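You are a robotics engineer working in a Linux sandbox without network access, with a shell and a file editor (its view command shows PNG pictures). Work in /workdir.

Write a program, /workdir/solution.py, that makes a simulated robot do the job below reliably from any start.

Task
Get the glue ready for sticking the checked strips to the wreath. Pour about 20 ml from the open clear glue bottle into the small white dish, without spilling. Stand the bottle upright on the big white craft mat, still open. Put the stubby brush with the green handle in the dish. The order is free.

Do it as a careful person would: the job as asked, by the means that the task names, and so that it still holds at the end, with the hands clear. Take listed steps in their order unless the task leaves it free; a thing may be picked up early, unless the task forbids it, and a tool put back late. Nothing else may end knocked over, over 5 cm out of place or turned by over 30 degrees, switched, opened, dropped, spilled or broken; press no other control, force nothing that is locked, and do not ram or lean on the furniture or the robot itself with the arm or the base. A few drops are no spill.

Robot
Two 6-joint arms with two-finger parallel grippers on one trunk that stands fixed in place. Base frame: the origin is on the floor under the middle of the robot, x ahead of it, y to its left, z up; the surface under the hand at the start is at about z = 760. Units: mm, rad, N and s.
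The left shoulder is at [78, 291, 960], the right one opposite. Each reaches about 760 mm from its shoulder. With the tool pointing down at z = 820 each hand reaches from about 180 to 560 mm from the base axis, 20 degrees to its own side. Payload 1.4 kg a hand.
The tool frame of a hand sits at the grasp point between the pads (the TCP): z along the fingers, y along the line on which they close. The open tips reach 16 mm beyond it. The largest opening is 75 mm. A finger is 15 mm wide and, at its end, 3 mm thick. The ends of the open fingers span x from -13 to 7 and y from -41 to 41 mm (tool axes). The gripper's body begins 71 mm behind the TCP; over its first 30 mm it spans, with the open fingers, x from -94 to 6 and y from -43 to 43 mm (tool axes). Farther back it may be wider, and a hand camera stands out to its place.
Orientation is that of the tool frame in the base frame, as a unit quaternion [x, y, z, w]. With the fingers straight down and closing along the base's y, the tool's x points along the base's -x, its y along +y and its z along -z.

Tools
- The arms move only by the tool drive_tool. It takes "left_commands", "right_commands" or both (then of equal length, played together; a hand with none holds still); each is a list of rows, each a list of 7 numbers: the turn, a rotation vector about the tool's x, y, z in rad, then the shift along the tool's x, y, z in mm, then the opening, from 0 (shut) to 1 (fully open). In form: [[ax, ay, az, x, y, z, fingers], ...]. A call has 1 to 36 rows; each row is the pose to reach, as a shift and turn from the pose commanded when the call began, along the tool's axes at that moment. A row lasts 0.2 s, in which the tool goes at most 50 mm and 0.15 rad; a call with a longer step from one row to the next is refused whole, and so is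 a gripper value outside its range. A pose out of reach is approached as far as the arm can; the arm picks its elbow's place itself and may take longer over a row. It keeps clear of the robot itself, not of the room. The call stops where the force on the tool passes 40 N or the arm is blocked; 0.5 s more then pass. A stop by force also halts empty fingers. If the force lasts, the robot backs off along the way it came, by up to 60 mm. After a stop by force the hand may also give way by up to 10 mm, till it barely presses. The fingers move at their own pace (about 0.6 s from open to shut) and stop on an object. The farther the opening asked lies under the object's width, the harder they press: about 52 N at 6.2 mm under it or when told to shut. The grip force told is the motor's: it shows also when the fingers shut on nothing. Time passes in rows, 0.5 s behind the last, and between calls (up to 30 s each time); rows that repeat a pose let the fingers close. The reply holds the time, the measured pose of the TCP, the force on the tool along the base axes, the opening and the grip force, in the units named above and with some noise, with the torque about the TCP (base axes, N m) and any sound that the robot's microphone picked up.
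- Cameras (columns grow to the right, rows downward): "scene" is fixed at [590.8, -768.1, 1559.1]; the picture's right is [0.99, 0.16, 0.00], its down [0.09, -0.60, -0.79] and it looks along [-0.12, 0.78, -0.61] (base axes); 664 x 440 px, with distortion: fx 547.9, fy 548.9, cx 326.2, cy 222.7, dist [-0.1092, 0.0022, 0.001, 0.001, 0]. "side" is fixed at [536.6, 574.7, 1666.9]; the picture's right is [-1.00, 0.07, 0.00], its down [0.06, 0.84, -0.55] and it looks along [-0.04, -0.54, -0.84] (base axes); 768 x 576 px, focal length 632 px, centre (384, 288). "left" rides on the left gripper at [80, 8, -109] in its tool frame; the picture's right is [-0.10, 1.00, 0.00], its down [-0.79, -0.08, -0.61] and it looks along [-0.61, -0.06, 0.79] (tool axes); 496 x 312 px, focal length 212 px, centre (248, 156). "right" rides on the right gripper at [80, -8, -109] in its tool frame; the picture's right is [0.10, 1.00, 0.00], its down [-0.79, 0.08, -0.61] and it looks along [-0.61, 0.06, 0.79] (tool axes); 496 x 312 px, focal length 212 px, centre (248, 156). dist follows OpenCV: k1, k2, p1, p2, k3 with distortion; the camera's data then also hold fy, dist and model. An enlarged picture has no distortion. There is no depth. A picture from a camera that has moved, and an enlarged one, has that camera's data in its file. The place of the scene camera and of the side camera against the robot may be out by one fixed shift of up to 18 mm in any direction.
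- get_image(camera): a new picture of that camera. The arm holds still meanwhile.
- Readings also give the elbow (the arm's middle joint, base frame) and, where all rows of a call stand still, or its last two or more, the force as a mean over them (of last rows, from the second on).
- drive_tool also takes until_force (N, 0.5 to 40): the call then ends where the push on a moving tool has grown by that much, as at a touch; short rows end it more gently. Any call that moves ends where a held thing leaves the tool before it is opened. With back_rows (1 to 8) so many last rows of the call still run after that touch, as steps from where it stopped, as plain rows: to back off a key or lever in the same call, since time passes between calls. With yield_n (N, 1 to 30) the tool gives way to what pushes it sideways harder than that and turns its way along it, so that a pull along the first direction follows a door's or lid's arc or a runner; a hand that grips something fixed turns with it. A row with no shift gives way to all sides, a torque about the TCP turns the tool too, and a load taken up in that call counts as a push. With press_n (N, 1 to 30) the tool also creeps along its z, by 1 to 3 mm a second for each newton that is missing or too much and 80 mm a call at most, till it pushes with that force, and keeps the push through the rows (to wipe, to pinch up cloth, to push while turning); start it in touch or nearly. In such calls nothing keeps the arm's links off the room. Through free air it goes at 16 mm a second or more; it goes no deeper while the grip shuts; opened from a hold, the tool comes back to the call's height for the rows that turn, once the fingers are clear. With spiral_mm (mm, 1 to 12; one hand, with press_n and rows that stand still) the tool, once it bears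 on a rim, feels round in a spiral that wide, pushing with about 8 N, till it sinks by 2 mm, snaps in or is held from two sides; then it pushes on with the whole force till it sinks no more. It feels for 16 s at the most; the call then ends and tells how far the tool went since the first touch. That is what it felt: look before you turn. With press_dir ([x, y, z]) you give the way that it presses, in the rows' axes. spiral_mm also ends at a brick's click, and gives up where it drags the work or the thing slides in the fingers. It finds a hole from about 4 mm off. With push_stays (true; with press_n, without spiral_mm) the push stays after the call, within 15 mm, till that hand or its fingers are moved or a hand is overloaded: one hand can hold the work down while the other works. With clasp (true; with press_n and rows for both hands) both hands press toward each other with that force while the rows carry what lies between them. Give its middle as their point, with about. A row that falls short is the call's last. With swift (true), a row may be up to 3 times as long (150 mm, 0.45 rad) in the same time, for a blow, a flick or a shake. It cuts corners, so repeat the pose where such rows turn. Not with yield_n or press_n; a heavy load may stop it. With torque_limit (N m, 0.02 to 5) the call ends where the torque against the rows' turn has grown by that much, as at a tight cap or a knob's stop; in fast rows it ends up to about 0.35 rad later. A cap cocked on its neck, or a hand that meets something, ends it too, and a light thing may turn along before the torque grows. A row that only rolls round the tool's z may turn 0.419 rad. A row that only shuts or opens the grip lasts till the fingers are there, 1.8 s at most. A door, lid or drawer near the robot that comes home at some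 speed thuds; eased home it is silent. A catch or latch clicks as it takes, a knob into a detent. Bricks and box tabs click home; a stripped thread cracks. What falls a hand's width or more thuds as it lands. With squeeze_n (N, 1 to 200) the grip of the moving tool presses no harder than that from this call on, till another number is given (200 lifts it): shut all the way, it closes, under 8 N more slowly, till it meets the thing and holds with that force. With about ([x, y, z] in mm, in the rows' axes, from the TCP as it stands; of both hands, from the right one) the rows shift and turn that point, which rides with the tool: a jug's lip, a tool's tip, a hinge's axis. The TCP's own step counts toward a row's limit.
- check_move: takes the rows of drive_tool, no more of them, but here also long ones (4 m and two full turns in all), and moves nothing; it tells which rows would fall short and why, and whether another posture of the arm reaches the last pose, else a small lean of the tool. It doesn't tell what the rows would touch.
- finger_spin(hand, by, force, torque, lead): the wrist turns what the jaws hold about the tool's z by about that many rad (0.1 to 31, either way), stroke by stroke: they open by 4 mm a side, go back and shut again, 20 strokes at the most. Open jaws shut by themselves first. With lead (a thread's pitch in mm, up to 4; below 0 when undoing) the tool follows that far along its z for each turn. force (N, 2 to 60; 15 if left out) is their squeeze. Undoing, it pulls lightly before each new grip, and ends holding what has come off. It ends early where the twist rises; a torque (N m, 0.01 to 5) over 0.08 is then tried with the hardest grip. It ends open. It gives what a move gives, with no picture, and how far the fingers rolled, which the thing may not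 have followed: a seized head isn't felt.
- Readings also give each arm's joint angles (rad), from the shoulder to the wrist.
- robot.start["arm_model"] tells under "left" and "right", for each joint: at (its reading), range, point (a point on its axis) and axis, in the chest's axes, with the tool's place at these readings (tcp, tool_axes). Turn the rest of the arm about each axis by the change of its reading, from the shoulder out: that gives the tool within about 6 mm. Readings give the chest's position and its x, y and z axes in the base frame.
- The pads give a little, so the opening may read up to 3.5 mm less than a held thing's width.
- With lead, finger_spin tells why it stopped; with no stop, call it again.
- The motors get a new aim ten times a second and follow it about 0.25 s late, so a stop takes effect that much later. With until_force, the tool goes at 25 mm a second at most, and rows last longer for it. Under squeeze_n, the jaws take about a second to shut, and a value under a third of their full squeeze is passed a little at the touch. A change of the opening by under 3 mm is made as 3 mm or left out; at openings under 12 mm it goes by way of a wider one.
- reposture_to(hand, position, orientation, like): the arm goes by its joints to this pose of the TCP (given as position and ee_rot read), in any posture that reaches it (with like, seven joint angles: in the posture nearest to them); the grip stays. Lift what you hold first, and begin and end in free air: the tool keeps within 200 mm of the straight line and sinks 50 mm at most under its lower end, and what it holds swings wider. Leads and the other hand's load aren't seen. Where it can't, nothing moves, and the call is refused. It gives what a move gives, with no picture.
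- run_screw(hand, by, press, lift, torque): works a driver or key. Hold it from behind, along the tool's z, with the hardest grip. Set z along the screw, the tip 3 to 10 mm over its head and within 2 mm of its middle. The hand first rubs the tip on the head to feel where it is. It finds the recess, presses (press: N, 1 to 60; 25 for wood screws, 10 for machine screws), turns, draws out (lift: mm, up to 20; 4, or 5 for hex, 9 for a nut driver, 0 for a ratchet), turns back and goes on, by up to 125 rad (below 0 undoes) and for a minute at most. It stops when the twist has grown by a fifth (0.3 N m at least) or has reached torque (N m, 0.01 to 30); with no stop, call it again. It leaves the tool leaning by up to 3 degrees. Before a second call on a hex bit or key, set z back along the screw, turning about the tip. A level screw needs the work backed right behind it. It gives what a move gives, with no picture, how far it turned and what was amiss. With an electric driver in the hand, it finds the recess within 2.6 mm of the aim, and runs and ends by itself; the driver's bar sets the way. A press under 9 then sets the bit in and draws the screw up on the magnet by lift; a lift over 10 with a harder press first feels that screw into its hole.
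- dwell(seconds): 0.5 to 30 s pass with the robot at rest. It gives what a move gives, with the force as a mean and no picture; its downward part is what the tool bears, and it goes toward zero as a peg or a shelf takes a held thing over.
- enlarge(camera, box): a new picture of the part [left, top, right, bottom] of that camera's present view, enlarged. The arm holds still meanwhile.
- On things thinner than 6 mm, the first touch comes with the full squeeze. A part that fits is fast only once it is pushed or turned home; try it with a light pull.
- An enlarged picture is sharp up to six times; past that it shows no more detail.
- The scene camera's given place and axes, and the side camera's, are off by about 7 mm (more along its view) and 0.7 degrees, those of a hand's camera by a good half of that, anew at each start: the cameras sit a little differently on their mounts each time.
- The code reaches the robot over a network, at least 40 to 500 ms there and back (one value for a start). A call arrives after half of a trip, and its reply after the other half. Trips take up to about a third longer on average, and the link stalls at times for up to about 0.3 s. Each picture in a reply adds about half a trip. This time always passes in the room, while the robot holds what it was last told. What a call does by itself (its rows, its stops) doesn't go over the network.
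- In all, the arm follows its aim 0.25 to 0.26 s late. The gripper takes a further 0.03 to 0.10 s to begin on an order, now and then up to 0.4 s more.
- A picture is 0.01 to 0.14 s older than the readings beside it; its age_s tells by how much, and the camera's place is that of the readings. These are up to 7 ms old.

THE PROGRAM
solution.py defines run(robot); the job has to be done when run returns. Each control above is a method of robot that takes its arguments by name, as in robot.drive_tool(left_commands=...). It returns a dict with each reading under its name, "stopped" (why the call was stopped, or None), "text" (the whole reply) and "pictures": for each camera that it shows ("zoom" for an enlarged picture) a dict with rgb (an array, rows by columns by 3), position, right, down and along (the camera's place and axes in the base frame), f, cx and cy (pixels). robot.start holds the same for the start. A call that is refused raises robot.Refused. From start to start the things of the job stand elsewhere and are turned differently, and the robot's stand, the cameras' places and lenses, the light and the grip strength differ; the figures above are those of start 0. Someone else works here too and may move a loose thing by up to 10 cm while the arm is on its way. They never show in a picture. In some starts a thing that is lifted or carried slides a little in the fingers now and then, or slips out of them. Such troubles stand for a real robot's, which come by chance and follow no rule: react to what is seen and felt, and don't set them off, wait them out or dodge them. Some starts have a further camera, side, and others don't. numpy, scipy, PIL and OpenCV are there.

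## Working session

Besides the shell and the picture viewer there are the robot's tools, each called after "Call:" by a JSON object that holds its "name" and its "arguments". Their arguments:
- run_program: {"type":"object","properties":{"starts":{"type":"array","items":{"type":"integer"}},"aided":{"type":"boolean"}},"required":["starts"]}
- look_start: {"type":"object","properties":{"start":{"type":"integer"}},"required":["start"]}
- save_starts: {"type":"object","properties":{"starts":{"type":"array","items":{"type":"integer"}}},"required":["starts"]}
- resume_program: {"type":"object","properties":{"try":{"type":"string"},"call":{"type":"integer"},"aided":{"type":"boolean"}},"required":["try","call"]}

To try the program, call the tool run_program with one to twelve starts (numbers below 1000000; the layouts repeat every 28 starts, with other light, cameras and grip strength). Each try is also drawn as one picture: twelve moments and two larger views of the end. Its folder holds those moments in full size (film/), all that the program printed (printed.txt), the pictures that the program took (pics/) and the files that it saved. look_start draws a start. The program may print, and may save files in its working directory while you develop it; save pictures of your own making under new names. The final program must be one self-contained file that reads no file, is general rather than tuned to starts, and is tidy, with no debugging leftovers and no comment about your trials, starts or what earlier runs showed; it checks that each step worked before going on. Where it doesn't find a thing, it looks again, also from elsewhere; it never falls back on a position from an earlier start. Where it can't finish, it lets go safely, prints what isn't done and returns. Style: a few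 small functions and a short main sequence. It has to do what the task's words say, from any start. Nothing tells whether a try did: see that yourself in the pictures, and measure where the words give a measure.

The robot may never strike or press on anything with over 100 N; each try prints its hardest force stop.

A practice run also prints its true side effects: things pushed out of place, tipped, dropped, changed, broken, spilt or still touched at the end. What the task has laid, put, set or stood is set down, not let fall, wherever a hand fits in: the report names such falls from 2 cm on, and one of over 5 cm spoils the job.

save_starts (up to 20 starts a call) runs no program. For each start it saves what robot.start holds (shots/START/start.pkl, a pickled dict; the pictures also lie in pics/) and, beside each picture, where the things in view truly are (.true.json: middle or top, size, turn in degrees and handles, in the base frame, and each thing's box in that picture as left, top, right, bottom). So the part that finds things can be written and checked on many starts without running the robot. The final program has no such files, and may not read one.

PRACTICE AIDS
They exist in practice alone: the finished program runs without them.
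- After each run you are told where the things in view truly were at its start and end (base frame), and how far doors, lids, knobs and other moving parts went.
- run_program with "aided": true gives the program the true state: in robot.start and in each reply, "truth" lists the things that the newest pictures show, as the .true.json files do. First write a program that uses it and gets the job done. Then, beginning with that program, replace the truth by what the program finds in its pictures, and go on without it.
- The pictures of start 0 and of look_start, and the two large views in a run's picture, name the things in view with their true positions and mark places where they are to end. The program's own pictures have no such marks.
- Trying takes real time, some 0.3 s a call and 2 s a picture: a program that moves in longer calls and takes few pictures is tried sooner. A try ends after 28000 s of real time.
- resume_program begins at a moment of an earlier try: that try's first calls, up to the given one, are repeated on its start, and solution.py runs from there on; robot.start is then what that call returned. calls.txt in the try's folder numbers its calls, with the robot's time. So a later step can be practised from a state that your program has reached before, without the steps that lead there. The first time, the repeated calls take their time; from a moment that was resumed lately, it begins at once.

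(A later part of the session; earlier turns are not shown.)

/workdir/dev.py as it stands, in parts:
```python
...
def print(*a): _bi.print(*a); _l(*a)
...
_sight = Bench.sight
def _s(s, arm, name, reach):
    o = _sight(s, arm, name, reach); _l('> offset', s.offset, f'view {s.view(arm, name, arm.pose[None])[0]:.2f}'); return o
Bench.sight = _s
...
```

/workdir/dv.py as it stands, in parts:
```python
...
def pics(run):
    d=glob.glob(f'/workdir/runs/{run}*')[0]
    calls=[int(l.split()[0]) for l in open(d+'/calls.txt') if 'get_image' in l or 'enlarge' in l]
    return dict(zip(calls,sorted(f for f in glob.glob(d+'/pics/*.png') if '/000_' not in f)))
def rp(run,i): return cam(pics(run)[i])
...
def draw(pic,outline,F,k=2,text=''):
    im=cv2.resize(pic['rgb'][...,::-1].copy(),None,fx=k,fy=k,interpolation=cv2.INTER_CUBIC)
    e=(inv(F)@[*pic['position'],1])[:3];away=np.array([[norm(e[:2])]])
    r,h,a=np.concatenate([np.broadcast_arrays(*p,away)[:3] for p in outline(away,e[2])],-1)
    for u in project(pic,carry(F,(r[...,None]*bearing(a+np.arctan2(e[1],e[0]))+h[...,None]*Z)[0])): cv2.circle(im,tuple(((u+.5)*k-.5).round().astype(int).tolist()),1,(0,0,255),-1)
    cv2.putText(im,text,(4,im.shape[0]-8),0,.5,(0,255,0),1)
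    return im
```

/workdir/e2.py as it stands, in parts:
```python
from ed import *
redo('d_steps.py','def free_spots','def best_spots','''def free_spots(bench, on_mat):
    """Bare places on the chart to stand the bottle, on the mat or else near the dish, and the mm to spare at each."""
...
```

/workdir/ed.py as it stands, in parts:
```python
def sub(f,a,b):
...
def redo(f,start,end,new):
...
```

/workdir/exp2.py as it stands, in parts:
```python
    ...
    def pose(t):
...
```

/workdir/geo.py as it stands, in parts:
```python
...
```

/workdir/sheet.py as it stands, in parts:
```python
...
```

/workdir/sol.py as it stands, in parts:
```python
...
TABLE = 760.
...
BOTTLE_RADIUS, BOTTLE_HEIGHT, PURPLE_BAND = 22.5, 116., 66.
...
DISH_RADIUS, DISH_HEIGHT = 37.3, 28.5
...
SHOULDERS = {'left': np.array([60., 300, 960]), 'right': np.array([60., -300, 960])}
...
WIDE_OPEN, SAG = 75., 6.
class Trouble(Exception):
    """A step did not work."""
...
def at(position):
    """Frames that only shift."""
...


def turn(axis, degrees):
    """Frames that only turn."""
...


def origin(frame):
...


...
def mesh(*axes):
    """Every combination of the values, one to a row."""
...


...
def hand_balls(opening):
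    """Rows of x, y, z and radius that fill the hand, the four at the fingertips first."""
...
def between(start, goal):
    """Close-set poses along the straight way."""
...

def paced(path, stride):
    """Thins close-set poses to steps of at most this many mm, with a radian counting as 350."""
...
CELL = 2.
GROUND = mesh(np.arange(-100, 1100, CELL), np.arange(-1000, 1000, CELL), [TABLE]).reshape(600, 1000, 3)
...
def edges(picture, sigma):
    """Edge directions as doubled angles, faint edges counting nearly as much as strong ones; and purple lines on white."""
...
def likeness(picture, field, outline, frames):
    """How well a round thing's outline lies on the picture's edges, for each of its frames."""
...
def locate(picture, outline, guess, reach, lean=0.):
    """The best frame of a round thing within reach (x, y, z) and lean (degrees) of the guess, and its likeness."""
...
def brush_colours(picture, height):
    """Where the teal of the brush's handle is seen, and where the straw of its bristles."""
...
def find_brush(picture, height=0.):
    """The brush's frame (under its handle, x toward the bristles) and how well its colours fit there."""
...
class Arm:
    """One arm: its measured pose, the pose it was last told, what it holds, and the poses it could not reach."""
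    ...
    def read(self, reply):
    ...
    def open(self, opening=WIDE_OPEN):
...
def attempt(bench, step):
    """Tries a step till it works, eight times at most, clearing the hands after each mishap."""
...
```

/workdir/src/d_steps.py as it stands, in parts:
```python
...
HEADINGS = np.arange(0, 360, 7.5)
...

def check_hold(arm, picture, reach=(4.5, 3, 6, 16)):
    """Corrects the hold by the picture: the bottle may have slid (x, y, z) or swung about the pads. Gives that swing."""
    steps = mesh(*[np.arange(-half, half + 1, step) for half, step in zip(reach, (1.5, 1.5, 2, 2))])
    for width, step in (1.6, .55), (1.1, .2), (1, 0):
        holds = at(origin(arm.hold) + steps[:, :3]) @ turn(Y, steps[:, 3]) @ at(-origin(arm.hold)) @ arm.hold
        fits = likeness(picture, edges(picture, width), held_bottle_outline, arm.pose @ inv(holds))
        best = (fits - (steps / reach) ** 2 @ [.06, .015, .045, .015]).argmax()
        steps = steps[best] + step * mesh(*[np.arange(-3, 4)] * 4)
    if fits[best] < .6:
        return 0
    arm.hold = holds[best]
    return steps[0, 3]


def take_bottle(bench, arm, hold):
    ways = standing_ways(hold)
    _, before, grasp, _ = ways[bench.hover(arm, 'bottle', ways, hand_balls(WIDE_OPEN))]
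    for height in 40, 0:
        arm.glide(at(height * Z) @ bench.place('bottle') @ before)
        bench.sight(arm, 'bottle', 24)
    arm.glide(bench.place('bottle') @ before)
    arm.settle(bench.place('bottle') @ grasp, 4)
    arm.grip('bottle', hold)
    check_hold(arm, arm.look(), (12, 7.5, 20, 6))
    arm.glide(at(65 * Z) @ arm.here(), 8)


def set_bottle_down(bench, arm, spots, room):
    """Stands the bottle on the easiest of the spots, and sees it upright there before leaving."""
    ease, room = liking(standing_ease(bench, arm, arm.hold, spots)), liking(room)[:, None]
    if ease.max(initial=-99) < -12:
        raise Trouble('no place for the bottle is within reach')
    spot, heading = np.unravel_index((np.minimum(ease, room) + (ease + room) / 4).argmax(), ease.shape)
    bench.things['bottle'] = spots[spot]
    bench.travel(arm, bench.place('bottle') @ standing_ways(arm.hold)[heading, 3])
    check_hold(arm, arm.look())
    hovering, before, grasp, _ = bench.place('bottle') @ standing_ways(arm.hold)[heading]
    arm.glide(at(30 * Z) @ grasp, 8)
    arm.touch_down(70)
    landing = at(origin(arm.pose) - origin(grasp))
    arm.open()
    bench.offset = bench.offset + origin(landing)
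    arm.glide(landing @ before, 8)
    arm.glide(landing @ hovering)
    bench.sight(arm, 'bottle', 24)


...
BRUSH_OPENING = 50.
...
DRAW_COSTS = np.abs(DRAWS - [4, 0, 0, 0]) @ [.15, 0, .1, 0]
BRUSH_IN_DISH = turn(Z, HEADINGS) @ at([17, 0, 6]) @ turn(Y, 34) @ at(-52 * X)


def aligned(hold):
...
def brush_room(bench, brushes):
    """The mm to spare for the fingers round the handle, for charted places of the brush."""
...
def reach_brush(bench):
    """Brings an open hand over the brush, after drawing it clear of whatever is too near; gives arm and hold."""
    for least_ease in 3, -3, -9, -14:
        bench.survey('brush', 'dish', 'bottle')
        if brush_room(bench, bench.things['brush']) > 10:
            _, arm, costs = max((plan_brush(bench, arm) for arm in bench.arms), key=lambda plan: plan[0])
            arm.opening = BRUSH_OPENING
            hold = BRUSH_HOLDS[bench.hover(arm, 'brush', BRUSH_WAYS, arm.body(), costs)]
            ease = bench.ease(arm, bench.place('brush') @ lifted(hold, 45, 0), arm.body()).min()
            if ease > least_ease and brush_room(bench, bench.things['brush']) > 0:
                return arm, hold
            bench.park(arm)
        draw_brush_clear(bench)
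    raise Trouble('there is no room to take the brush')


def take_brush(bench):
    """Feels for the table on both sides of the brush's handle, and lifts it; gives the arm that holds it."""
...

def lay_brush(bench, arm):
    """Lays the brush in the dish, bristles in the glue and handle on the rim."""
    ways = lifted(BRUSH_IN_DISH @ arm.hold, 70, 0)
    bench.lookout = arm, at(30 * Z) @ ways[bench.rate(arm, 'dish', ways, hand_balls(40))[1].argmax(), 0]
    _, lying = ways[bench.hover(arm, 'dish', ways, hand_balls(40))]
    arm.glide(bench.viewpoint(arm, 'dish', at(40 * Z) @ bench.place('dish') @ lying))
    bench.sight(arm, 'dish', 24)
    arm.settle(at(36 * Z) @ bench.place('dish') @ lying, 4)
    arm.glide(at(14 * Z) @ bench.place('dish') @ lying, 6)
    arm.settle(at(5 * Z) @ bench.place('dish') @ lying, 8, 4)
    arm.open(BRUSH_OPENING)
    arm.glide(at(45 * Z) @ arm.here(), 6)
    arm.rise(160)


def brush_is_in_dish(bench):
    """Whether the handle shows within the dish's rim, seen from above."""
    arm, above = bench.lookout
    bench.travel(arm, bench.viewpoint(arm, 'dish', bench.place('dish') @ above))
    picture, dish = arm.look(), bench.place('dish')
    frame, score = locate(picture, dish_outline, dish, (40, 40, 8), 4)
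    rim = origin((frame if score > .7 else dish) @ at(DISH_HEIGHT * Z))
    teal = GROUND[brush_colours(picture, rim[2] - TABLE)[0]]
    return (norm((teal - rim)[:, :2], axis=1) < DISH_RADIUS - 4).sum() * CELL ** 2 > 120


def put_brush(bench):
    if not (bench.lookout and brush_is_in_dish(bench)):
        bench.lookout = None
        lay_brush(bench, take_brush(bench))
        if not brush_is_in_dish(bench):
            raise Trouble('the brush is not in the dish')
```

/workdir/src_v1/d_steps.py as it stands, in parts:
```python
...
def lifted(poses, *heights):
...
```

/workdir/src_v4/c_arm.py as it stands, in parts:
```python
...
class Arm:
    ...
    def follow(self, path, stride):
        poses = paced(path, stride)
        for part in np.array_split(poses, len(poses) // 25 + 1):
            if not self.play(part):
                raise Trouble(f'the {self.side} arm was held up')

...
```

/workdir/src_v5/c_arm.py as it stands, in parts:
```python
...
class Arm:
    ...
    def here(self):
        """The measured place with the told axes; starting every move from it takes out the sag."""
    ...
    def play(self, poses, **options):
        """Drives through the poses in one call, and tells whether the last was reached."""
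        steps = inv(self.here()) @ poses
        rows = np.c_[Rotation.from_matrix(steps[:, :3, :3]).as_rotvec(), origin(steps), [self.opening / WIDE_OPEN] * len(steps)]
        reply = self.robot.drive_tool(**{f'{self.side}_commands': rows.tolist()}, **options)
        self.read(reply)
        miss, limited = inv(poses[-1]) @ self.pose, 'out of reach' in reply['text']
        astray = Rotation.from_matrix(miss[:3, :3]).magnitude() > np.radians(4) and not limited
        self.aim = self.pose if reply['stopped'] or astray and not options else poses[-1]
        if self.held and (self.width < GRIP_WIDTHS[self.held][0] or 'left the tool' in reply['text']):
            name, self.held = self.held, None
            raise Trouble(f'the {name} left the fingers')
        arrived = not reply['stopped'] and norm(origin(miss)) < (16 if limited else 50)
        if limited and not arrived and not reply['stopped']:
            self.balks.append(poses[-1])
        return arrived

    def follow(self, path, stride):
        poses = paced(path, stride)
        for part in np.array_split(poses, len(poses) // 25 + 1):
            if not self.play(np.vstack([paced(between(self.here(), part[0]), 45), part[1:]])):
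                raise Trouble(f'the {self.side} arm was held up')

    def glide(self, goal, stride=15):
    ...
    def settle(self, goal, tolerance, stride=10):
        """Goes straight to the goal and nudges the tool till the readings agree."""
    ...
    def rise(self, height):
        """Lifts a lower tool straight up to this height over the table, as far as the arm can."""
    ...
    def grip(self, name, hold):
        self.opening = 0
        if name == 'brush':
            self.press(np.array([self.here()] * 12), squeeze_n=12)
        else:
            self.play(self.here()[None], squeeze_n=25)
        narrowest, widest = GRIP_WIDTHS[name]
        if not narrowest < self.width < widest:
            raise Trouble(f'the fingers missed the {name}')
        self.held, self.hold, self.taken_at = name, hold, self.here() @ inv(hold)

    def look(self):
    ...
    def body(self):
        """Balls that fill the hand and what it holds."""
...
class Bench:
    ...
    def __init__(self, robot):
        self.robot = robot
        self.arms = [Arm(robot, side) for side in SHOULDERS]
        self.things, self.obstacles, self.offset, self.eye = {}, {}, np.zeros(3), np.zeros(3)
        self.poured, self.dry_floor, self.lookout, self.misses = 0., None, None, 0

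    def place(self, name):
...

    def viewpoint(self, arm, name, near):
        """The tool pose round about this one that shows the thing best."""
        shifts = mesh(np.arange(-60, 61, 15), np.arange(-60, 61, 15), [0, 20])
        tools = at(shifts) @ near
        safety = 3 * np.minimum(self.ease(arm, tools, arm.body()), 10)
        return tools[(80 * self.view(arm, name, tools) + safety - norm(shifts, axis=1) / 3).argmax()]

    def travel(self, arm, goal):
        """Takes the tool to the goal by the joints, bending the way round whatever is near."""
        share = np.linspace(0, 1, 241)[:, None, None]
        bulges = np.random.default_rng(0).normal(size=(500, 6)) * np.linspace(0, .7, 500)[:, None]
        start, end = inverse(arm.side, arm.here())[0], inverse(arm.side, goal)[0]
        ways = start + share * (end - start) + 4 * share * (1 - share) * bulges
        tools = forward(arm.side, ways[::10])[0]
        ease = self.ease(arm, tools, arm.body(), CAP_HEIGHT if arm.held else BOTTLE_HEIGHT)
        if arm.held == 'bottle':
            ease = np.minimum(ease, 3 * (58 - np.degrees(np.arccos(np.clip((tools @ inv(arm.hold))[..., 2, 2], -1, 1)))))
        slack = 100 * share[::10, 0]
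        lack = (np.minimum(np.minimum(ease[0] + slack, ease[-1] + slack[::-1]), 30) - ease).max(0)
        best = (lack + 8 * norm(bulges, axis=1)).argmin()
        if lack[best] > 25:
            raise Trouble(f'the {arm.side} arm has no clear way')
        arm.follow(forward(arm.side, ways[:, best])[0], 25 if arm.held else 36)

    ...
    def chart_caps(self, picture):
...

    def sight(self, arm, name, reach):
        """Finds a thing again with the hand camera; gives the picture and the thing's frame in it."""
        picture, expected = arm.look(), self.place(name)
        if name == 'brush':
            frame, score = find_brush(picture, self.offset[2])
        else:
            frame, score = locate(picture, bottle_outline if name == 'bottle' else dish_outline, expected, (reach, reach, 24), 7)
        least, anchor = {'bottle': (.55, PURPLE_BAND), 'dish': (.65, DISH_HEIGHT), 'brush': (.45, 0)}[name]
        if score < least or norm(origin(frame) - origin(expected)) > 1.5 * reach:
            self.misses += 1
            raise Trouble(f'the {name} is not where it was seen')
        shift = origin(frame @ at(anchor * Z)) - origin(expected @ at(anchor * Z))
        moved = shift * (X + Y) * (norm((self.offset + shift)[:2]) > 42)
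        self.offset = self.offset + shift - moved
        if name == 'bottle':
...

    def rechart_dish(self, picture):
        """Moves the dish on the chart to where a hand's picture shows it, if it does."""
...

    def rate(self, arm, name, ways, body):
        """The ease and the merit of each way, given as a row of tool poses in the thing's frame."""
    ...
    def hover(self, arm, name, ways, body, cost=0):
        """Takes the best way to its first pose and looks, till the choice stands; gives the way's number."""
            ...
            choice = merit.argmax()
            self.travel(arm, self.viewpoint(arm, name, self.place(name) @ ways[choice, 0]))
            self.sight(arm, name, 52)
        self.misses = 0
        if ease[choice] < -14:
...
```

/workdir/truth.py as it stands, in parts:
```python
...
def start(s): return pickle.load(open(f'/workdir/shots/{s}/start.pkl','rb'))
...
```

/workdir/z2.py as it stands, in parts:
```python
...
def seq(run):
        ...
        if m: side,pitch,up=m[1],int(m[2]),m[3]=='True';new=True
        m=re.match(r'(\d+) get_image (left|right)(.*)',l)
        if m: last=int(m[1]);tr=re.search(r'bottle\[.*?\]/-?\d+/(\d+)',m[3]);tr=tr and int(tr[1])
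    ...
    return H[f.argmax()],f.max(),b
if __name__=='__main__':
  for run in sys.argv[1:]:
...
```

```bash
cd /workdir; python3 y1.py 026_start75 026_start66 026_start70 && python3 -c "
import cv2;im=cv2.imread('v/a.png');cv2.imwrite('v/a.png',cv2.resize(im,None,fx=.9,fy=.9,interpolation=cv2.INTER_AREA))"; grep -B8 -A3 "row 1 steps" runs/026_start74/log.txt | cut -c1-130;  grep -B14 -A3 "out of reach" runs/026_start59/log.txt | cut -c1-130 | grep -v "760.\] yaw0"
```

```text
71 get_image right
> locate dish 1.34 [343.8 -180.6 762.8] lean[1. 0.3] yaw-0
> offset [-1.7 -4.5 2.8] view 0.83
> gauge 0.32 10.6
> measure_glue 10.6 ml
> check_hold -15.5 grip at [-1.2 -4.7 70.4] pitch 45.6
> tip [142.5 -40. 0.] 105.3 x16
 err [-4 -3 16] 11.0d
pour_glue: row 1 steps farther than a row can; nothing moved
72 t202 r 11r [376 -204 886] F [-8 -3 -2] w 43.7 err [1 1 3] 0.9d
73 t206 r 16r [436 -295 926] F [-2 1 -3] w 43.7 err [-2 -3 -6] 1.5d
74 t210 r 15r [382 -311 901] F [0 1 1] w 43.7 err [3 -2 6] 2.0d
zoom tacky glue bottle
2 enlarge scene bottle[730 -48 818]/-95/0 dish[438 -5 775]/-127/0 brush[579 -220 767]/18/0 mat[764 273 761]/-45/0
3 t6 l 21r [-12 513 978] F [0 3 2] w 74.9 err [0 3 1] 0.5d
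4 t12 r 21r [-12 -512 976] F [2 -1 0] w 74.9 err [0 -1 -1] 0.5d
5 get_image scene
> find_mat 1.37 [756. 268. 760.] yaw-46
> plan_bottle right pitch 26 camup False [[348. 120. 760.]]
6 t26 r 15r [439 -518 979] F [-6 1 -2] w 74.9 err [-3 4 1] 0.3d
7 t30 r 14r [588 -83 971] F [-6 -3 -1] w 74.9 err [2 -5 2] 0.5d
8 get_image right cap[693 -268 779]/-45/0
> locate bottle 0.88 [748.4 -42.2 757.] lean[1. 2.5] yaw-0
> offset [35.6 8.7 -3.] view 1.00
pour_glue: the bottle is out of reach
9 t36 r 15r [412 -547 979] F [6 -4 3] w 74.9 err [4 0 -1] 0.3d
10 t39 r 14r [-15 -510 980] F [1 -1 0] w 74.9 err [-3 0 3] 0.3d
11 get_image scene
```

View /workdir/v/a.png

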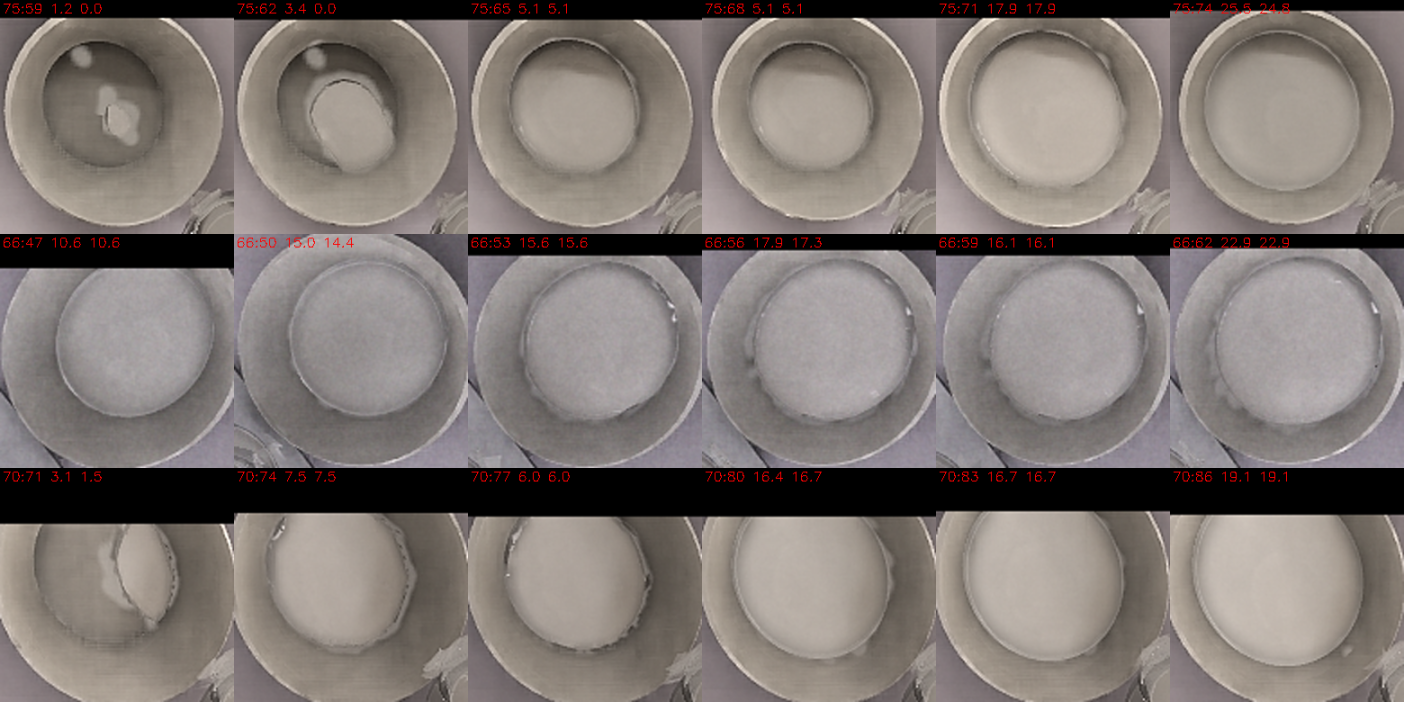

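```bash
cd /workdir; head -c 1500 y8.py; echo; echo ---; grep -E "check_hold|bottle\[" runs/026_start74/log.txt | sed -E 's/dish\[[^]]*\]\/[-0-9]*\/[0-9]*//; s/get_image //' | cut -c1-70 | sed -n 8,24p
```

```text
from dv import *
import sol_v4 as O
ims=[]
for a in sys.argv[1:]:
    run,cs=a.split(':')
    for c in cs.split(','):
        pic=rp(run,int(c));t=time.time();F,sc=find_brush(pic,6*(pic['f']<300));t=time.time()-t;G,so=O.find_brush(pic,6*(pic['f']<300))
        im=rgbtop(pic,7+6*(pic['f']<300));u,v=px(origin(F));h=40
        im=cv2.resize(cv2.copyMakeBorder(im,h,h,h,h,0)[v:v+2*h,u:u+2*h],None,fx=3,fy=3,interpolation=cv2.INTER_CUBIC)
        im=np.clip(im*1.4,0,255).astype(np.uint8)
        P=carry(F,np.array([[-19,-14,0],[53,-15,0],[53,15,0],[-19,14,0],[0,0,0]]))
        q=(((P[:,:2]-GROUND[0,0,:2])/2)[:,::-1]-[u,v]+h+.5)*3
        cv2.polylines(im,[q.astype(np.int32)],True,(0,0,255));cv2.putText(im,f'{run[9:]}:{c} {sc:.2f} old {so:.2f} {t:.1f}s',(2,14),0,.45,(0,255,255),1);cv2.putText(im,f'{origin(F@at(17*X))[:2].round()}',(2,232),0,.45,(0,255,255),1);ims.append(im)
while len(ims)%6: ims.append(ims[0]*0)
cv2.imwrite('v/a.png',np.vstack([np.hstack(ims[i:i+6]) for i in range(0,len(ims),6)]))

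---
> check_hold 3.1 grip at [0.6 0.2 64.2] pitch 61.1
44 right bottle[394 -211 871]/-146/43
47 right bottle[398 -221 837]/-137/68
> check_hold 0.0 grip at [0.6 0.2 64.2] pitch 61.1
49 dwell None bottle[398 -221 825]/-137/67
> check_hold 0.0 grip at [0.6 0.2 64.2] pitch 61.1
52 dwell None bottle[400 -221 829]/-137/67
> check_hold 0.0 grip at [0.6 0.2 64.2] pitch 61.1
55 dwell None bottle[395 -221 828]/-139/66
> check_hold 0.0 grip at [0.6 0.2 64.2] pitch 61.1
58 dwell None bottle[401 -221 830]/-139/65
> check_hold 0.0 grip at [0.6 0.2 64.2] pitch 61.1
61 dwell None bottle[397 -221 829]/-139/65
> check_hold 0.0 grip at [0.6 0.2 64.2] pitch 61.1
64 dwell None bottle[399 -221 829]/-139/66
> check_hold 0.0 grip at [0.6 0.2 64.2] pitch 61.1
67 dwell None bottle[398 -222 829]/-141/63
```

```bash
cd /workdir; cat > z7.py <<'EOF'
from dv import *
import re
class R: start=start(0)
ARMS={s:Arm(R,s) for s in SHOULDERS}
def camframe(c):
    F=at(c['position']);F[:3,:3]=np.c_[c['right'],c['down'],c['along']];return F
def cases(run):
    L=open(glob.glob(f'runs/{run}*')[0]+'/log.txt').read().split('\n');out=[];prev=None;tilt=None;pour=False
    for l in L:
        m=re.match(r'(\d+) get_image (left|right)',l)
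        if m: call,side=int(m[1]),m[2]
        m=re.search(r'bottle\[[^]]*\]/(-?\d+)/(\d+)',l)
        if m: tilt=int(m[2]),int(m[1])
        if l.startswith('> measure_glue'): pour=True
        m=re.match(r'> check_hold (\S+) grip at \[([^]]*)\] pitch (\S+)',l)
        if m:
            hold=at(np.array(m[2].split(),float))@turn(Y,90+float(m[3]))@turn(Z,180)
            if pour and prev is not None: out.append((call,side,prev,hold,float(m[1]),tilt))
            prev=hold;pour=False
    return out
def toolpose(pic,side): return camframe(pic)@inv(camframe(ARMS[side].camera))
if __name__=='__main__':
    ims=[]
    for a in sys.argv[1:]:
        run,cs=a.split(':')
        for call,side,prev,hold,sw,tl in cases(run):
            if str(call) not in cs.split(','): continue
            pic=rp(run,call);T=toolpose(pic,side);F=T@inv(hold)
            fit=likeness(pic,edges(pic,1),held_bottle_outline,F[None])[0]
            ims.append(draw(pic,held_bottle_outline,F,2,f'{run[9:]}:{call} sw {sw} fit {fit:.2f} tilt {np.degrees(np.arccos(F[2,2])):.0f} true {tl[0]}')[40:624,250:750])
    while len(ims)%3: ims.append(ims[0]*0)
    cv2.imwrite('v/a.png',cv2.resize(np.vstack([np.hstack(ims[i:i+3]) for i in range(0,len(ims),3)]),None,fx=.8,fy=.8,interpolation=cv2.INTER_AREA))
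EOF
python3 - <<'EOF'
from z7 import *
for r in '026_start74','026_start70','026_start82','026_start75','026_start77':
    print(r,end=': ')
    for call,side,prev,hold,sw,tl in cases(r):
        pic=rp(r,call);F=toolpose(pic,side)@inv(hold)
        print(f'{call}:{sw:.0f}/{likeness(pic,edges(pic,1),held_bottle_outline,F[None])[0]:.2f}/{np.degrees(np.arccos(F[2,2]))-tl[0]:+.0f}',end=' ')
    print()
EOF
```

```text
026_start74: 47:0/0.20/-3 50:0/0.12/-3 53:0/0.14/-3 56:0/0.18/-2 59:0/0.21/-1 62:0/0.22/-1 65:0/0.25/-1 68:0/0.27/+1 71:-16/0.28/+17 103:-1/0.68/-0 106:-0/0.64/+0 109:-3/0.56/+3 112:-0/0.54/+4 115:8/0.51/-1 118:1/0.51/+1 121:0/0.53/+1 124:3/0.57/-3 127:0/0.63/-3 130:-0/0.58/-3 133:-1/0.53/-2 
026_start70: 53:-10/0.39/+3 56:1/0.42/+3 59:0/0.44/+2 62:-0/0.39/+3 65:-0/0.45/+4 68:1/0.42/+3 71:-0/0.41/+3 74:0/0.51/+3 77:0/0.40/+2 80:-0/0.40/+3 83:0/0.46/+3 86:-1/0.35/+3 
026_start82: 23:9/0.68/-2 26:-0/0.61/-2 29:0/0.65/-1 32:0/0.66/-1 35:0/0.62/-2 38:0/0.64/-1 41:-0/0.65/-1 44:0/0.59/-2 47:0/0.59/-1 50:0/0.60/-1 53:-0/0.56/-2 
026_start75: 50:4/0.73/-0 53:-4/0.80/+3 56:0/0.73/+4 59:0/0.67/+4 62:-1/0.68/+4 65:4/0.73/-0 68:-4/0.70/+3 71:0/0.63/+3 74:4/0.63/+1 
026_start77: 47:0/0.92/+3 50:0/0.87/+4 53:-0/0.92/+4 56:-0/0.91/+4 59:0/0.85/+4 62:5/0.81/+1 65:-0/0.83/+0 68:-1/0.81/+1 71:1/0.83/+0 74:-0/0.83/+0 
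```

Call:
{"name": "save_starts", "arguments": {"starts": [57,59,60,66,69,70,74,75,77,78,80,82,30,33,35,37,44,51]}}

```text
shots/57: start.pkl, pics/000_scene.true.json, pics/000_right.true.json, pics/000_left.true.json, pics/000_side.true.json
shots/59: start.pkl, pics/000_scene.true.json, pics/000_right.true.json, pics/000_left.true.json, pics/000_side.true.json
shots/60: start.pkl, pics/000_scene.true.json, pics/000_right.true.json, pics/000_left.true.json, pics/000_side.true.json
shots/66: start.pkl, pics/000_scene.true.json, pics/000_right.true.json, pics/000_left.true.json, pics/000_side.true.json
shots/69: start.pkl, pics/000_scene.true.json, pics/000_right.true.json, pics/000_left.true.json, pics/000_side.true.json
shots/70: start.pkl, pics/000_scene.true.json, pics/000_right.true.json, pics/000_left.true.json, pics/000_side.true.json
shots/74: start.pkl, pics/000_scene.true.json, pics/000_right.true.json, pics/000_left.true.json, pics/000_side.true.json
shots/75: start.pkl, pics/000_scene.true.json, pics/000_right.true.json, pics/000_left.true.json, pics/000_side.true.json
shots/77: start.pkl, pics/000_scene.true.json, pics/000_right.true.json, pics/000_left.true.json, pics/000_side.true.json
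shots/78: start.pkl, pics/000_scene.true.json, pics/000_right.true.json, pics/000_left.true.json, pics/000_side.true.json
shots/80: start.pkl, pics/000_scene.true.json, pics/000_right.true.json, pics/000_left.true.json, pics/000_side.true.json
shots/82: start.pkl, pics/000_scene.true.json, pics/000_right.true.json, pics/000_left.true.json, pics/000_side.true.json
shots/30: start.pkl, pics/000_scene.true.json, pics/000_right.true.json, pics/000_left.true.json, pics/000_side.true.json
shots/33: start.pkl, pics/000_scene.true.json, pics/000_right.true.json, pics/000_left.true.json, pics/000_side.true.json
shots/35: start.pkl, pics/000_scene.true.json, pics/000_right.true.json, pics/000_left.true.json, pics/000_side.true.json
shots/37: start.pkl, pics/000_scene.true.json, pics/000_right.true.json, pics/000_left.true.json, pics/000_side.true.json
shots/44: start.pkl, pics/000_scene.true.json, pics/000_right.true.json, pics/000_left.true.json, pics/000_side.true.json
shots/51: start.pkl, pics/000_scene.true.json, pics/000_right.true.json, pics/000_left.true.json, pics/000_side.true.json
```

```bash
cd /workdir; python3 - <<'EOF'
s=open('z7.py').read()
s=s.replace("class R: start=start(0)\nARMS={s:Arm(R,s) for s in SHOULDERS}\n","import functools,types\n@functools.cache\ndef arm_of(run,side): return Arm(types.SimpleNamespace(start=start(int(run[9:]))),side)\n")
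s=s.replace("def toolpose(pic,side): return camframe(pic)@inv(camframe(ARMS[side].camera))","def toolpose(pic,run,side): return camframe(pic)@inv(camframe(arm_of(run,side).camera))").replace("toolpose(pic,side)","toolpose(pic,run,side)")
open('z7.py','w').write(s)
EOF
python3 z7.py 026_start74:47,71,112,127 026_start70:53 026_start75:56
```

```text
(no output)
```

View /workdir/v/a.png

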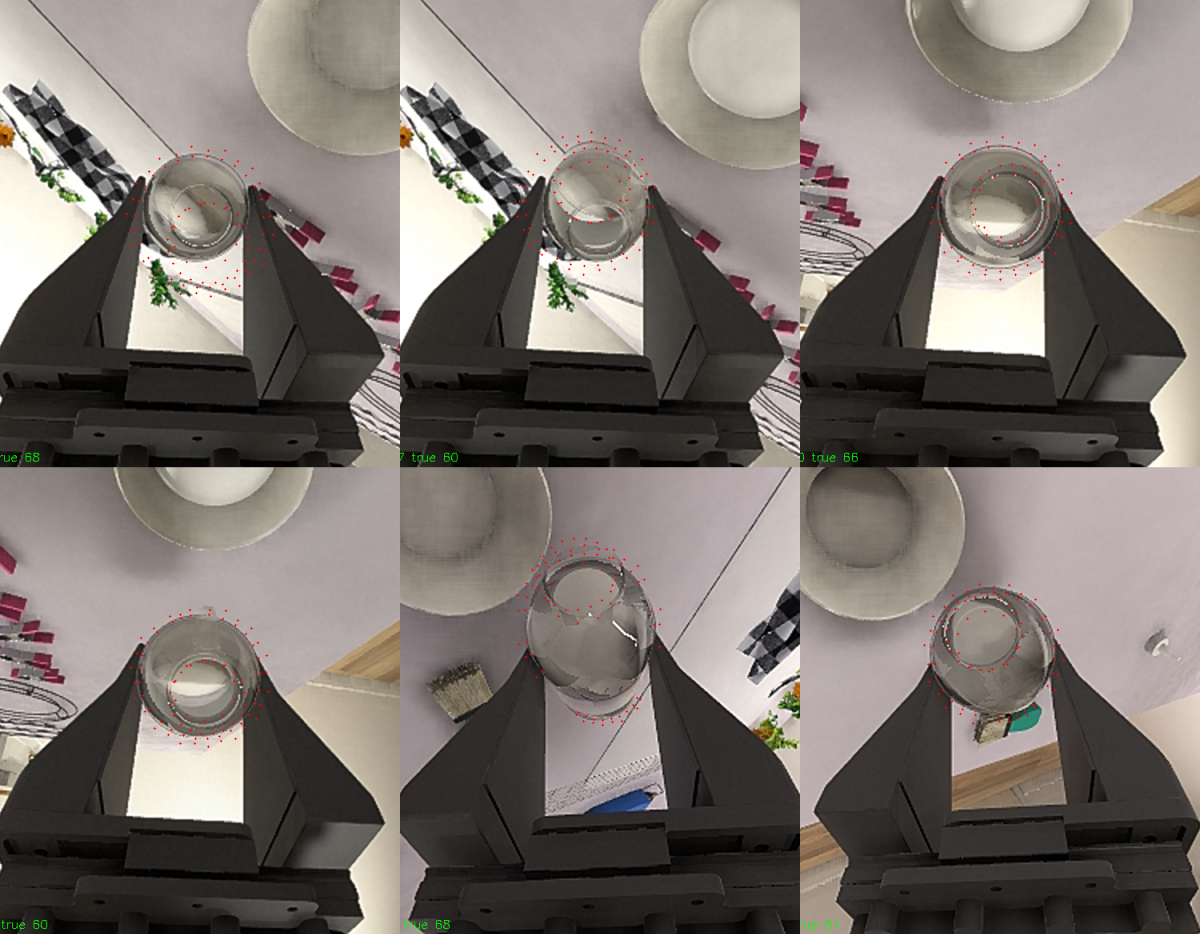

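```bash
cd /workdir; cat > z8.py <<'EOF'
from z7 import *
from multiprocessing import Pool
def search(pic,pose,hold,reach,pitch=(1.5,1.5,2,2)):
    steps = mesh(*[np.arange(-half, half + 1, step) for half, step in zip(reach, pitch)])
    for width, step in (1.6, .55), (1.1, .2), (1, 0):
        holds = at(origin(hold) + steps[:, :3]) @ turn(Y, steps[:, 3]) @ at(-origin(hold)) @ hold
        fits = likeness(pic, edges(pic, width), held_bottle_outline, pose @ inv(holds))
        best = (fits - (steps / reach) ** 2 @ [.06, .015, .045, .015]).argmax()
        steps = steps[best] + step * mesh(*[np.arange(-3, 4)] * 4)
    return fits[best],steps[0],holds[best]
def one(r):
    o=r[9:]+': '
    for call,side,prev,hold,sw,tl in cases(r)[::2]:
        pic=rp(r,call);T=toolpose(pic,r,side)
        a=search(pic,T,prev,(4.5,3,6,16));t=time.time();b=search(pic,T,prev,(12,7.5,20,16),(2,2.5,4,4));t=time.time()-t
        e=[np.degrees(np.arccos((T@inv(x[2]))[2,2]))-tl[0] for x in (a,b)]
        o+=f'{a[0]:.2f}/{e[0]:+.0f}'+(f'[{b[0]:.2f}/{e[1]:+.0f} {b[1][:3].round().astype(int)}]' if norm(a[1]-b[1])>3 else '')+' '
    return o
if __name__=='__main__':
    R=[f'026_start{s}' for s in (57,59,60,66,69,70,74,75,77,78,80,82)]+[f'024_start{s}' for s in (30,33,35,37,44,51)]
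    for o in Pool(4).map(one,R): print(re.sub(' +',' ',o))
EOF
nproc; time python3 z8.py
```

```text
2
57: 0.88/+2 0.98/+2 0.98/+2 0.93/+1 0.93/+2 0.97/-0 
59: 0.94/-4[0.94/-2 [ 1 -1 -2]] 0.96/-1 0.88/-2[0.94/-2 [-1 -1 -2]] 0.92/-2 
60: 0.88/+2[0.89/-3 [1 0 0]] 0.87/+2 0.90/-3 0.86/-2 0.87/-3[0.84/-5 [1 0 0]] 
66: 0.98/+4 1.03/+4 1.04/+4 0.96/+4 0.95/+5 0.94/+4 0.97/+3 
69: 0.98/-0 0.93/+0 0.93/+0 0.93/+1 0.96/+0 0.96/+1 
70: 0.69/+3[0.60/-1 [-4 0 6]] 0.66/+2 0.70/+4 0.71/+3 0.67/+3 0.69/+3 
74: 0.56/+2[0.80/-1 [-2 -1 22]] 0.53/+5[0.79/-0 [-2 0 22]] 0.50/+6[0.77/-1 [-2 -1 22]] 0.52/+6[0.77/-1 [-2 -1 22]] 0.64/+17 0.88/+3 0.84/+2 0.99/+1 0.93/-3 0.94/-3 
75: 0.89/+3[0.96/-0 [-2 0 -3]] 0.94/+4 0.84/+4 0.84/+3 0.91/+1 
77: 0.92/+3 0.94/+5 0.92/+4 0.83/+0[0.87/+4 [ 1 0 -1]] 0.87/+0[0.88/+5 [ 0 0 -1]] 
78: 1.01/+1 1.01/-1 0.98/-1 0.97/+1 1.02/+0 
80: 0.75/-5 0.76/-4[0.73/-7 [-1 1 3]] 0.75/-4 0.74/-4[0.74/-5 [-1 1 6]] 0.78/-5 
82: 0.93/+0 0.93/-1 0.95/-2 0.87/-1 0.92/-1 0.91/-2 
30: 1.00/-1 1.03/-1 0.96/-1 0.99/-0 1.01/-0 1.01/+0 1.02/+0 
33: 0.83/-3 0.76/-5 0.75/-4 0.73/-3 0.74/-4[0.73/-4 [0 3 6]] 0.93/-3 0.92/-3 0.88/-3 0.70/-1 0.67/-3[0.60/+1 [5 3 6]] 
35: 0.79/+0 0.73/+0 0.76/+0 0.72/+0[0.71/-0 [ 2 -2 3]] 0.71/+0 0.90/+1 0.90/+1 0.76/+1 0.75/+1 
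37: 0.75/-1[0.73/-3 [ 1 -1 -2]] 0.77/+1[0.79/-3 [-1 0 -2]] 0.81/+0 0.79/-2 
44: 0.95/-2 0.93/-3 0.87/-3 0.91/-3[0.87/-7 [-1 1 2]] 
51: 0.89/+1 0.87/+1 0.84/+2 0.84/+1 0.84/+2 0.86/-2 
real	0m59.025s
user	1m43.584s
sys	0m11.070s
```

```bash
cd /workdir; grep -h -B1 "brush_is_in_dish True" runs/02[46]*/log.txt | grep locate | awk '{printf "%s ", $4}'; cat > e1.py <<'EOF'
from ed import *
# lead-in
sub('c_arm.py',"""        steps = inv(self.here()) @ poses
""","""        steps = inv(self.here()) @ np.vstack([paced(between(self.here(), poses[0]), 45), poses[1:]])
""")
sub('c_arm.py',"if not self.play(np.vstack([paced(between(self.here(), part[0]), 45), part[1:]])):","if not self.play(part):")
sub('c_arm.py',"squeeze_n=12)","squeeze_n=5)")
sub('c_arm.py',"self.poured, self.dry_floor, self.lookout, self.misses","self.poured, self.dry_floor, self.brush_arm, self.misses")
redo('c_arm.py','    def viewpoint(self','    def travel','''    def viewpoints(self, arm, name, near):
        """Takes the hand in turn to three places round about this pose, those that show the thing best."""
        shifts = mesh(np.arange(-90, 91, 15), np.arange(-90, 91, 15), [0, 20])
        tools = at(shifts) @ near
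        view = ndimage.uniform_filter(self.view(arm, name, tools).reshape(13, 13, 2), (3, 3, 1)).ravel()
        merit = 80 * view + 3 * np.minimum(self.ease(arm, tools, arm.body()), 10) - norm(shifts, axis=1) / 3
        for _ in range(3):
            self.travel(arm, tools[merit.argmax()])
            yield arm.look()
            merit[norm(shifts - shifts[merit.argmax()], axis=1) < 50] = -np.inf

''')
redo('c_arm.py','    def sight(self','    def rechart_dish','''    def sight(self, arm, name, reach, near=None):
        """Finds a thing again with the hand camera, from here or from near a pose; gives the picture and its frame."""
        expected, least = self.place(name), {'bottle': .55, 'dish': .65, 'brush': .45}[name]
        for picture in [arm.look()] if near is None else self.viewpoints(arm, name, near):
            if name == 'brush':
                frame, score = find_brush(picture, self.offset[2])
            else:
                frame, score = locate(picture, bottle_outline if name == 'bottle' else dish_outline, expected, (reach, reach, 24), 7)
            if score > least and norm(origin(frame) - origin(expected)) < 1.5 * reach:
                self.rechart(name, frame)
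                if not arm.held and reach > 40:
                    self.chart_caps({**picture, 'position': picture['position'] - self.offset})
                if name == 'brush' and norm(origin(frame) - origin(self.place('dish'))) < 150:
                    self.rechart_dish(picture)
                return picture, frame
        self.misses += 1
        raise Trouble(f'the {name} is not where it was seen')

    def rechart(self, name, frame):
        """Takes the way from a thing's charted place to this frame as more offset or, if it is too long, as a move."""
        anchor = at({'bottle': PURPLE_BAND, 'dish': DISH_HEIGHT, 'brush': 0}[name] * Z)
        shift = origin(frame @ anchor) - origin(self.place(name) @ anchor)
        moved = shift * (X + Y) * (norm((self.offset + shift)[:2]) > 42)
        self.offset = self.offset + shift - moved
        if name == 'bottle':
            self.offset[2] = np.clip(self.offset[2], SAG - 12, SAG + 16)
        self.things[name] = at(-self.offset) @ frame if name == 'brush' else at(moved) @ self.things[name]

''')
sub('c_arm.py',"""            self.travel(arm, self.viewpoint(arm, name, self.place(name) @ ways[choice, 0]))
            self.sight(arm, name, 52)
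""","""            self.sight(arm, name, 52, self.place(name) @ ways[choice, 0])
""")
redo('d_steps.py','def check_hold(','def take_bottle','''def fit_hold(arm, picture, reach):
    """The likeness, swing and hold that fit best for a bottle that has slid (x, y, z) or swung about the pads."""
    steps = mesh(*[np.arange(-half, half + 1, step) for half, step in zip(reach, (1.5, 1.5, 3, 3))])
    for width, step in (1.6, .55), (1.1, .2), (1, 0):
        holds = at(origin(arm.hold) + steps[:, :3]) @ turn(Y, steps[:, 3]) @ at(-origin(arm.hold)) @ arm.hold
        fits = likeness(picture, edges(picture, width), held_bottle_outline, arm.pose @ inv(holds))
        best = (fits - (steps / reach) ** 2 @ [.06, .015, .045, .015]).argmax()
        steps = steps[best] + step * mesh(*[np.arange(-3, 4)] * 4)
    return fits[best], steps[0, 3], holds[best]


def check_hold(arm, picture):
    """Corrects the hold on the bottle by the picture, and gives the degrees by which the bottle has swung."""
    near, far = fit_hold(arm, picture, (4.5, 3, 6, 15)), fit_hold(arm, picture, (12, 7.5, 21, 9))
    fit, swing, hold = far if far[0] > near[0] + .06 else near
    if fit < .6:
        return 0
    arm.hold = hold
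    return swing


''')
sub('d_steps.py',"check_hold(arm, arm.look(), (12, 7.5, 20, 6))","check_hold(arm, arm.look())")
sub('d_steps.py',"""            ease = bench.ease(arm, bench.place('brush') @ lifted(hold, 45, 0), arm.body()).min()
            if ease > least_ease and brush_room(bench, bench.things['brush']) > 0:
""","""            tools = bench.place('brush') @ lifted(hold, 45, 0)
            ease, view = bench.ease(arm, tools, arm.body()).min(), bench.view(arm, 'brush', tools).min()
            if ease > least_ease and view > .6 and brush_room(bench, bench.things['brush']) > 0:
""")
sub('d_steps.py',"""@ at(-52 * X)
""","""@ at(-52 * X)
OVER_DISH = (turn(Z, HEADINGS[::2])[:, None] @ turn(Y, [-15, 0, 20, 40]) @ at([-15, 0, 160]) @ turn(Y, 180)).reshape(-1, 1, 4, 4)
""")
redo('d_steps.py','def lay_brush(',None,'''def lay_brush(bench, arm):
    """Lays the brush in the dish, bristles in the glue and handle on the rim."""
    ways = lifted(BRUSH_IN_DISH @ arm.hold, 70, 0)
    _, lying = ways[bench.hover(arm, 'dish', ways, hand_balls(40))]
    bench.sight(arm, 'dish', 24, at(50 * Z) @ bench.place('dish') @ lying)
    arm.settle(at(44 * Z) @ bench.place('dish') @ lying, 4)
    arm.glide(at(14 * Z) @ bench.place('dish') @ lying, 6)
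    arm.settle(at(5 * Z) @ bench.place('dish') @ lying, 8, 4)
    arm.open(BRUSH_OPENING)
    arm.glide(at(45 * Z) @ arm.here(), 6)
    arm.rise(160)


def brush_is_in_dish(bench, arm):
    """Whether the handle shows within the dish's rim, seen from above."""
    way = OVER_DISH[bench.rate(arm, 'dish', OVER_DISH, arm.body())[1].argmax(), 0]
    picture, dish = bench.sight(arm, 'dish', 40, bench.place('dish') @ way)
    rim = origin(dish @ at(DISH_HEIGHT * Z))
    teal = GROUND[brush_colours(picture, rim[2] - TABLE)[0]]
    return (norm((teal - rim)[:, :2], axis=1) < DISH_RADIUS - 4).sum() * CELL ** 2 > 120


def put_brush(bench):
    """Puts the brush in the dish, unless it has got there in an earlier attempt."""
    if not (bench.brush_arm and brush_is_in_dish(bench, bench.brush_arm)):
        bench.brush_arm = None
        arm = bench.brush_arm = take_brush(bench)
        lay_brush(bench, arm)
        if not brush_is_in_dish(bench, arm):
            raise Trouble('the brush is not in the dish')

''')
EOF
python3 e1.py; sed -i 's/def _s(s, arm, name, reach):/def _s(s, arm, name, reach, near=None):/; s/o = _sight(s, arm, name, reach)/o = _sight(s, arm, name, reach, near)/' dev.py; ./mk.sh; cat > z9.py <<'EOF'
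from z7 import *
from multiprocessing import Pool
def one(r):
    o=r[9:]+': ';hold=None
    C=cases(r);first=C[0][0];ps=pics(r)
    for call,side,prev,h,sw,tl in C:
        pic=rp(r,call);arm=arm_of(r,side);arm.pose=toolpose(pic,r,side)
        if hold is None or call>last+9: arm.hold=prev
        t=time.time();s=check_hold(arm,pic);t=time.time()-t;hold=arm.hold;last=call
        o+=f"{np.degrees(np.arccos((arm.pose@inv(hold))[2,2]))-tl[0]:+.0f}z{hold[2,3]:.0f} "
    return o+f'{t:.1f}s'
if __name__=='__main__':
    R=[f'026_start{s}' for s in (59,60,70,74,75,77,80,82)]+[f'024_start{s}' for s in (30,33,35,37,44)]
    for o in Pool(2).map(one,R): print(o)
EOF
python3 z9.py
```

```text
1.01 0.91 0.89 0.99 0.96 0.95 1.01 0.98 0.90 1.01 1.05 1.00 1.00 1.06 0.96 1.00 0.90 0.94 0.96 0.87 0.95 0.36 1.07 59: -4z69 -2z65 -1z64 -2z63 -2z63 -2z64 -2z63 0.8s
60: -2z63 -3z64 -3z64 -3z64 -3z65 -3z65 -2z65 -2z66 -2z66 -1z65 0.9s
70: +4z62 +3z63 +2z63 +3z64 +4z64 +4z65 +3z63 +3z63 +3z62 +3z63 +3z63 +3z63 0.8s
74: -1z87 -0z89 -0z89 -1z90 -0z90 +0z90 -1z90 +1z91 -2z92 +3z69 +3z68 +3z68 +3z68 +2z71 +1z71 +1z72 +0z72 +1z72 +0z72 +1z71 0.8s
75: +3z69 +3z68 +4z68 +4z67 +4z68 +3z67 +3z67 +3z67 +3z67 1.2s
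77: +3z62 +4z62 +4z63 +4z62 +4z62 +6z62 +5z62 +5z62 +5z62 +5z62 0.9s
80: -5z76 -5z76 -8z76 -6z75 -5z76 -5z77 -5z77 -4z78 -5z79 0.9s
82: +0z65 -1z66 -1z66 -1z66 -2z67 -1z67 -1z66 -2z66 -1z67 -1z66 -2z66 0.9s
30: -0z64 -1z65 -1z65 -1z64 -1z64 -0z64 -0z64 -1z66 -1z66 -1z66 -1z67 +0z66 -1z67 1.0s
33: -7z75 -5z78 -5z75 -6z74 -5z73 -4z73 -4z73 -4z73 -4z73 -1z73 -3z75 -3z76 -3z76 -2z76 -3z77 -2z76 -2z75 -1z76 -3z75 0.9s
35: +0z69 +0z69 +0z69 +0z70 +0z70 +0z70 +0z68 +1z70 +0z71 +1z67 +1z66 +1z67 +1z67 +1z67 +0z69 +2z68 +2z68 +2z67 0.8s
37: -3z66 -3z66 -3z66 -4z68 -4z68 -3z70 -2z70 -2z70 0.9s
44: -2z62 -1z61 -1z61 -1z61 -3z62 -3z61 -3z62 -3z61 0.9s
```

```bash
cd /workdir; grep -B22 -A4 "check_hold 3.1" runs/026_start74/log.txt | cut -c1-125
```

```text
30 get_image side
> locate bottle 0.90 [374. -300. 760.] yaw0
> locate dish 1.20 [346. -176. 760.] yaw0
> find_mat 1.22 [592. -512. 760.] yaw44
> plan_bottle right pitch 58 camup True None
31 t86 r 13r [359 -339 960] F [-3 1 -1] w 75.1 err [-4 1 -3] 0.4d
32 get_image right
> locate bottle 0.87 [374.5 -300.8 760.3] lean[-0.6 -2.5] yaw-0
> offset [-0.2 -3.6 0.3] view 1.00
> hover bottle right 11 ease [34.9 66.8 22.2 77.]
33 t89 r 3r [372 -340 926] F [-2 0 3] w 75.1 err [3 -3 4] 0.8d
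34 get_image right
> locate bottle 0.94 [371.6 -301.9 760.6] lean[1.5 -2.1] yaw0
> offset [-0.7 -4.3 0.5] view 1.00
35 t92 r 3r [369 -339 881] F [-2 0 1] w 75.1 err [1 -1 0] 0.7d
36 get_image right
> locate bottle 0.88 [371.8 -301.8 761.1] lean[1.7 -2.9] yaw0
> offset [-0.2 -5.2 1.] view 1.00
37 t94 r 1r [369 -338 881] F [-1 1 2] w 75.1 err [-1 1 -1] 0.6d
38 t96 r 7r [375 -308 827] F [-3 1 3] w 75.1 err [1 -3 0] 0.7d
39 t98 r 1r [375 -307 826] F [1 -1 2] w 44.3 squee=25 err [0 1 -1] 0.6d
40 get_image right
> check_hold 3.1 grip at [0.6 0.2 64.2] pitch 61.1
41 t102 r 9r [371 -304 882] F [0 -1 -4] w 43.7 err [-4 2 -8] 1.1d
42 t106 r 15r [436 -280 944] F [-6 0 -4] w 43.7 err [-2 1 3] 1.1d
43 t110 r 14r [376 -200 896] F [0 0 0] w 43.7 err [4 2 4] 1.4d
44 get_image right bottle[394 -211 871]/-146/43
--
> locate dish 1.21 [344.8 -180.8 760.4] lean[2. -1.6] yaw0
> offset [-0.2 -5.6 0.3] view 0.58
> gauge 0.48 10.6
> measure_glue 10.6 ml
> check_hold 0.9 grip at [-2.5 0.4 70.8] pitch 60.3
> tip [232.5 0. 0.] 84.7 x16
119 t335 r 32r [366 -154 850] F [4 2 -1] w 43.7 err [-1 0 0] 1.5d
120 dwell None bottle[372 -145 842]/-83/60
121 get_image right
> locate dish 1.19 [344.9 -180.8 760.6] lean[2. -1.2] yaw0
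> offset [-0.1 -5.4 0.5] view 0.58
> gauge 0.40 10.6
> measure_glue 10.6 ml
> check_hold 0.0 grip at [-2.3 0.2 71.2] pitch 60.3
> tip [232.5 0. 0.] 86.3 x16
122 t345 r 32r [367 -155 849] F [4 2 -2] w 43.7 err [1 0 -1] 1.7d
123 dwell None bottle[373 -145 841]/-83/60
124 get_image right
> locate dish 1.19 [344.2 -180.6 761.] lean[2.7 -2.1] yaw0
> offset [-0.4 -5.6 0.9] view 0.58
> gauge 0.42 11.1
> measure_glue 11.1 ml
> check_hold 3.1 grip at [-3.3 0.4 71.5] pitch 63.4
> tip [232.5 0. 0.] 84.7 x16
125 t356 r 32r [367 -155 859] F [3 1 -1] w 43.7 err [0 0 3] 1.4d
126 dwell None bottle[373 -145 851]/-83/60
127 get_image right
```

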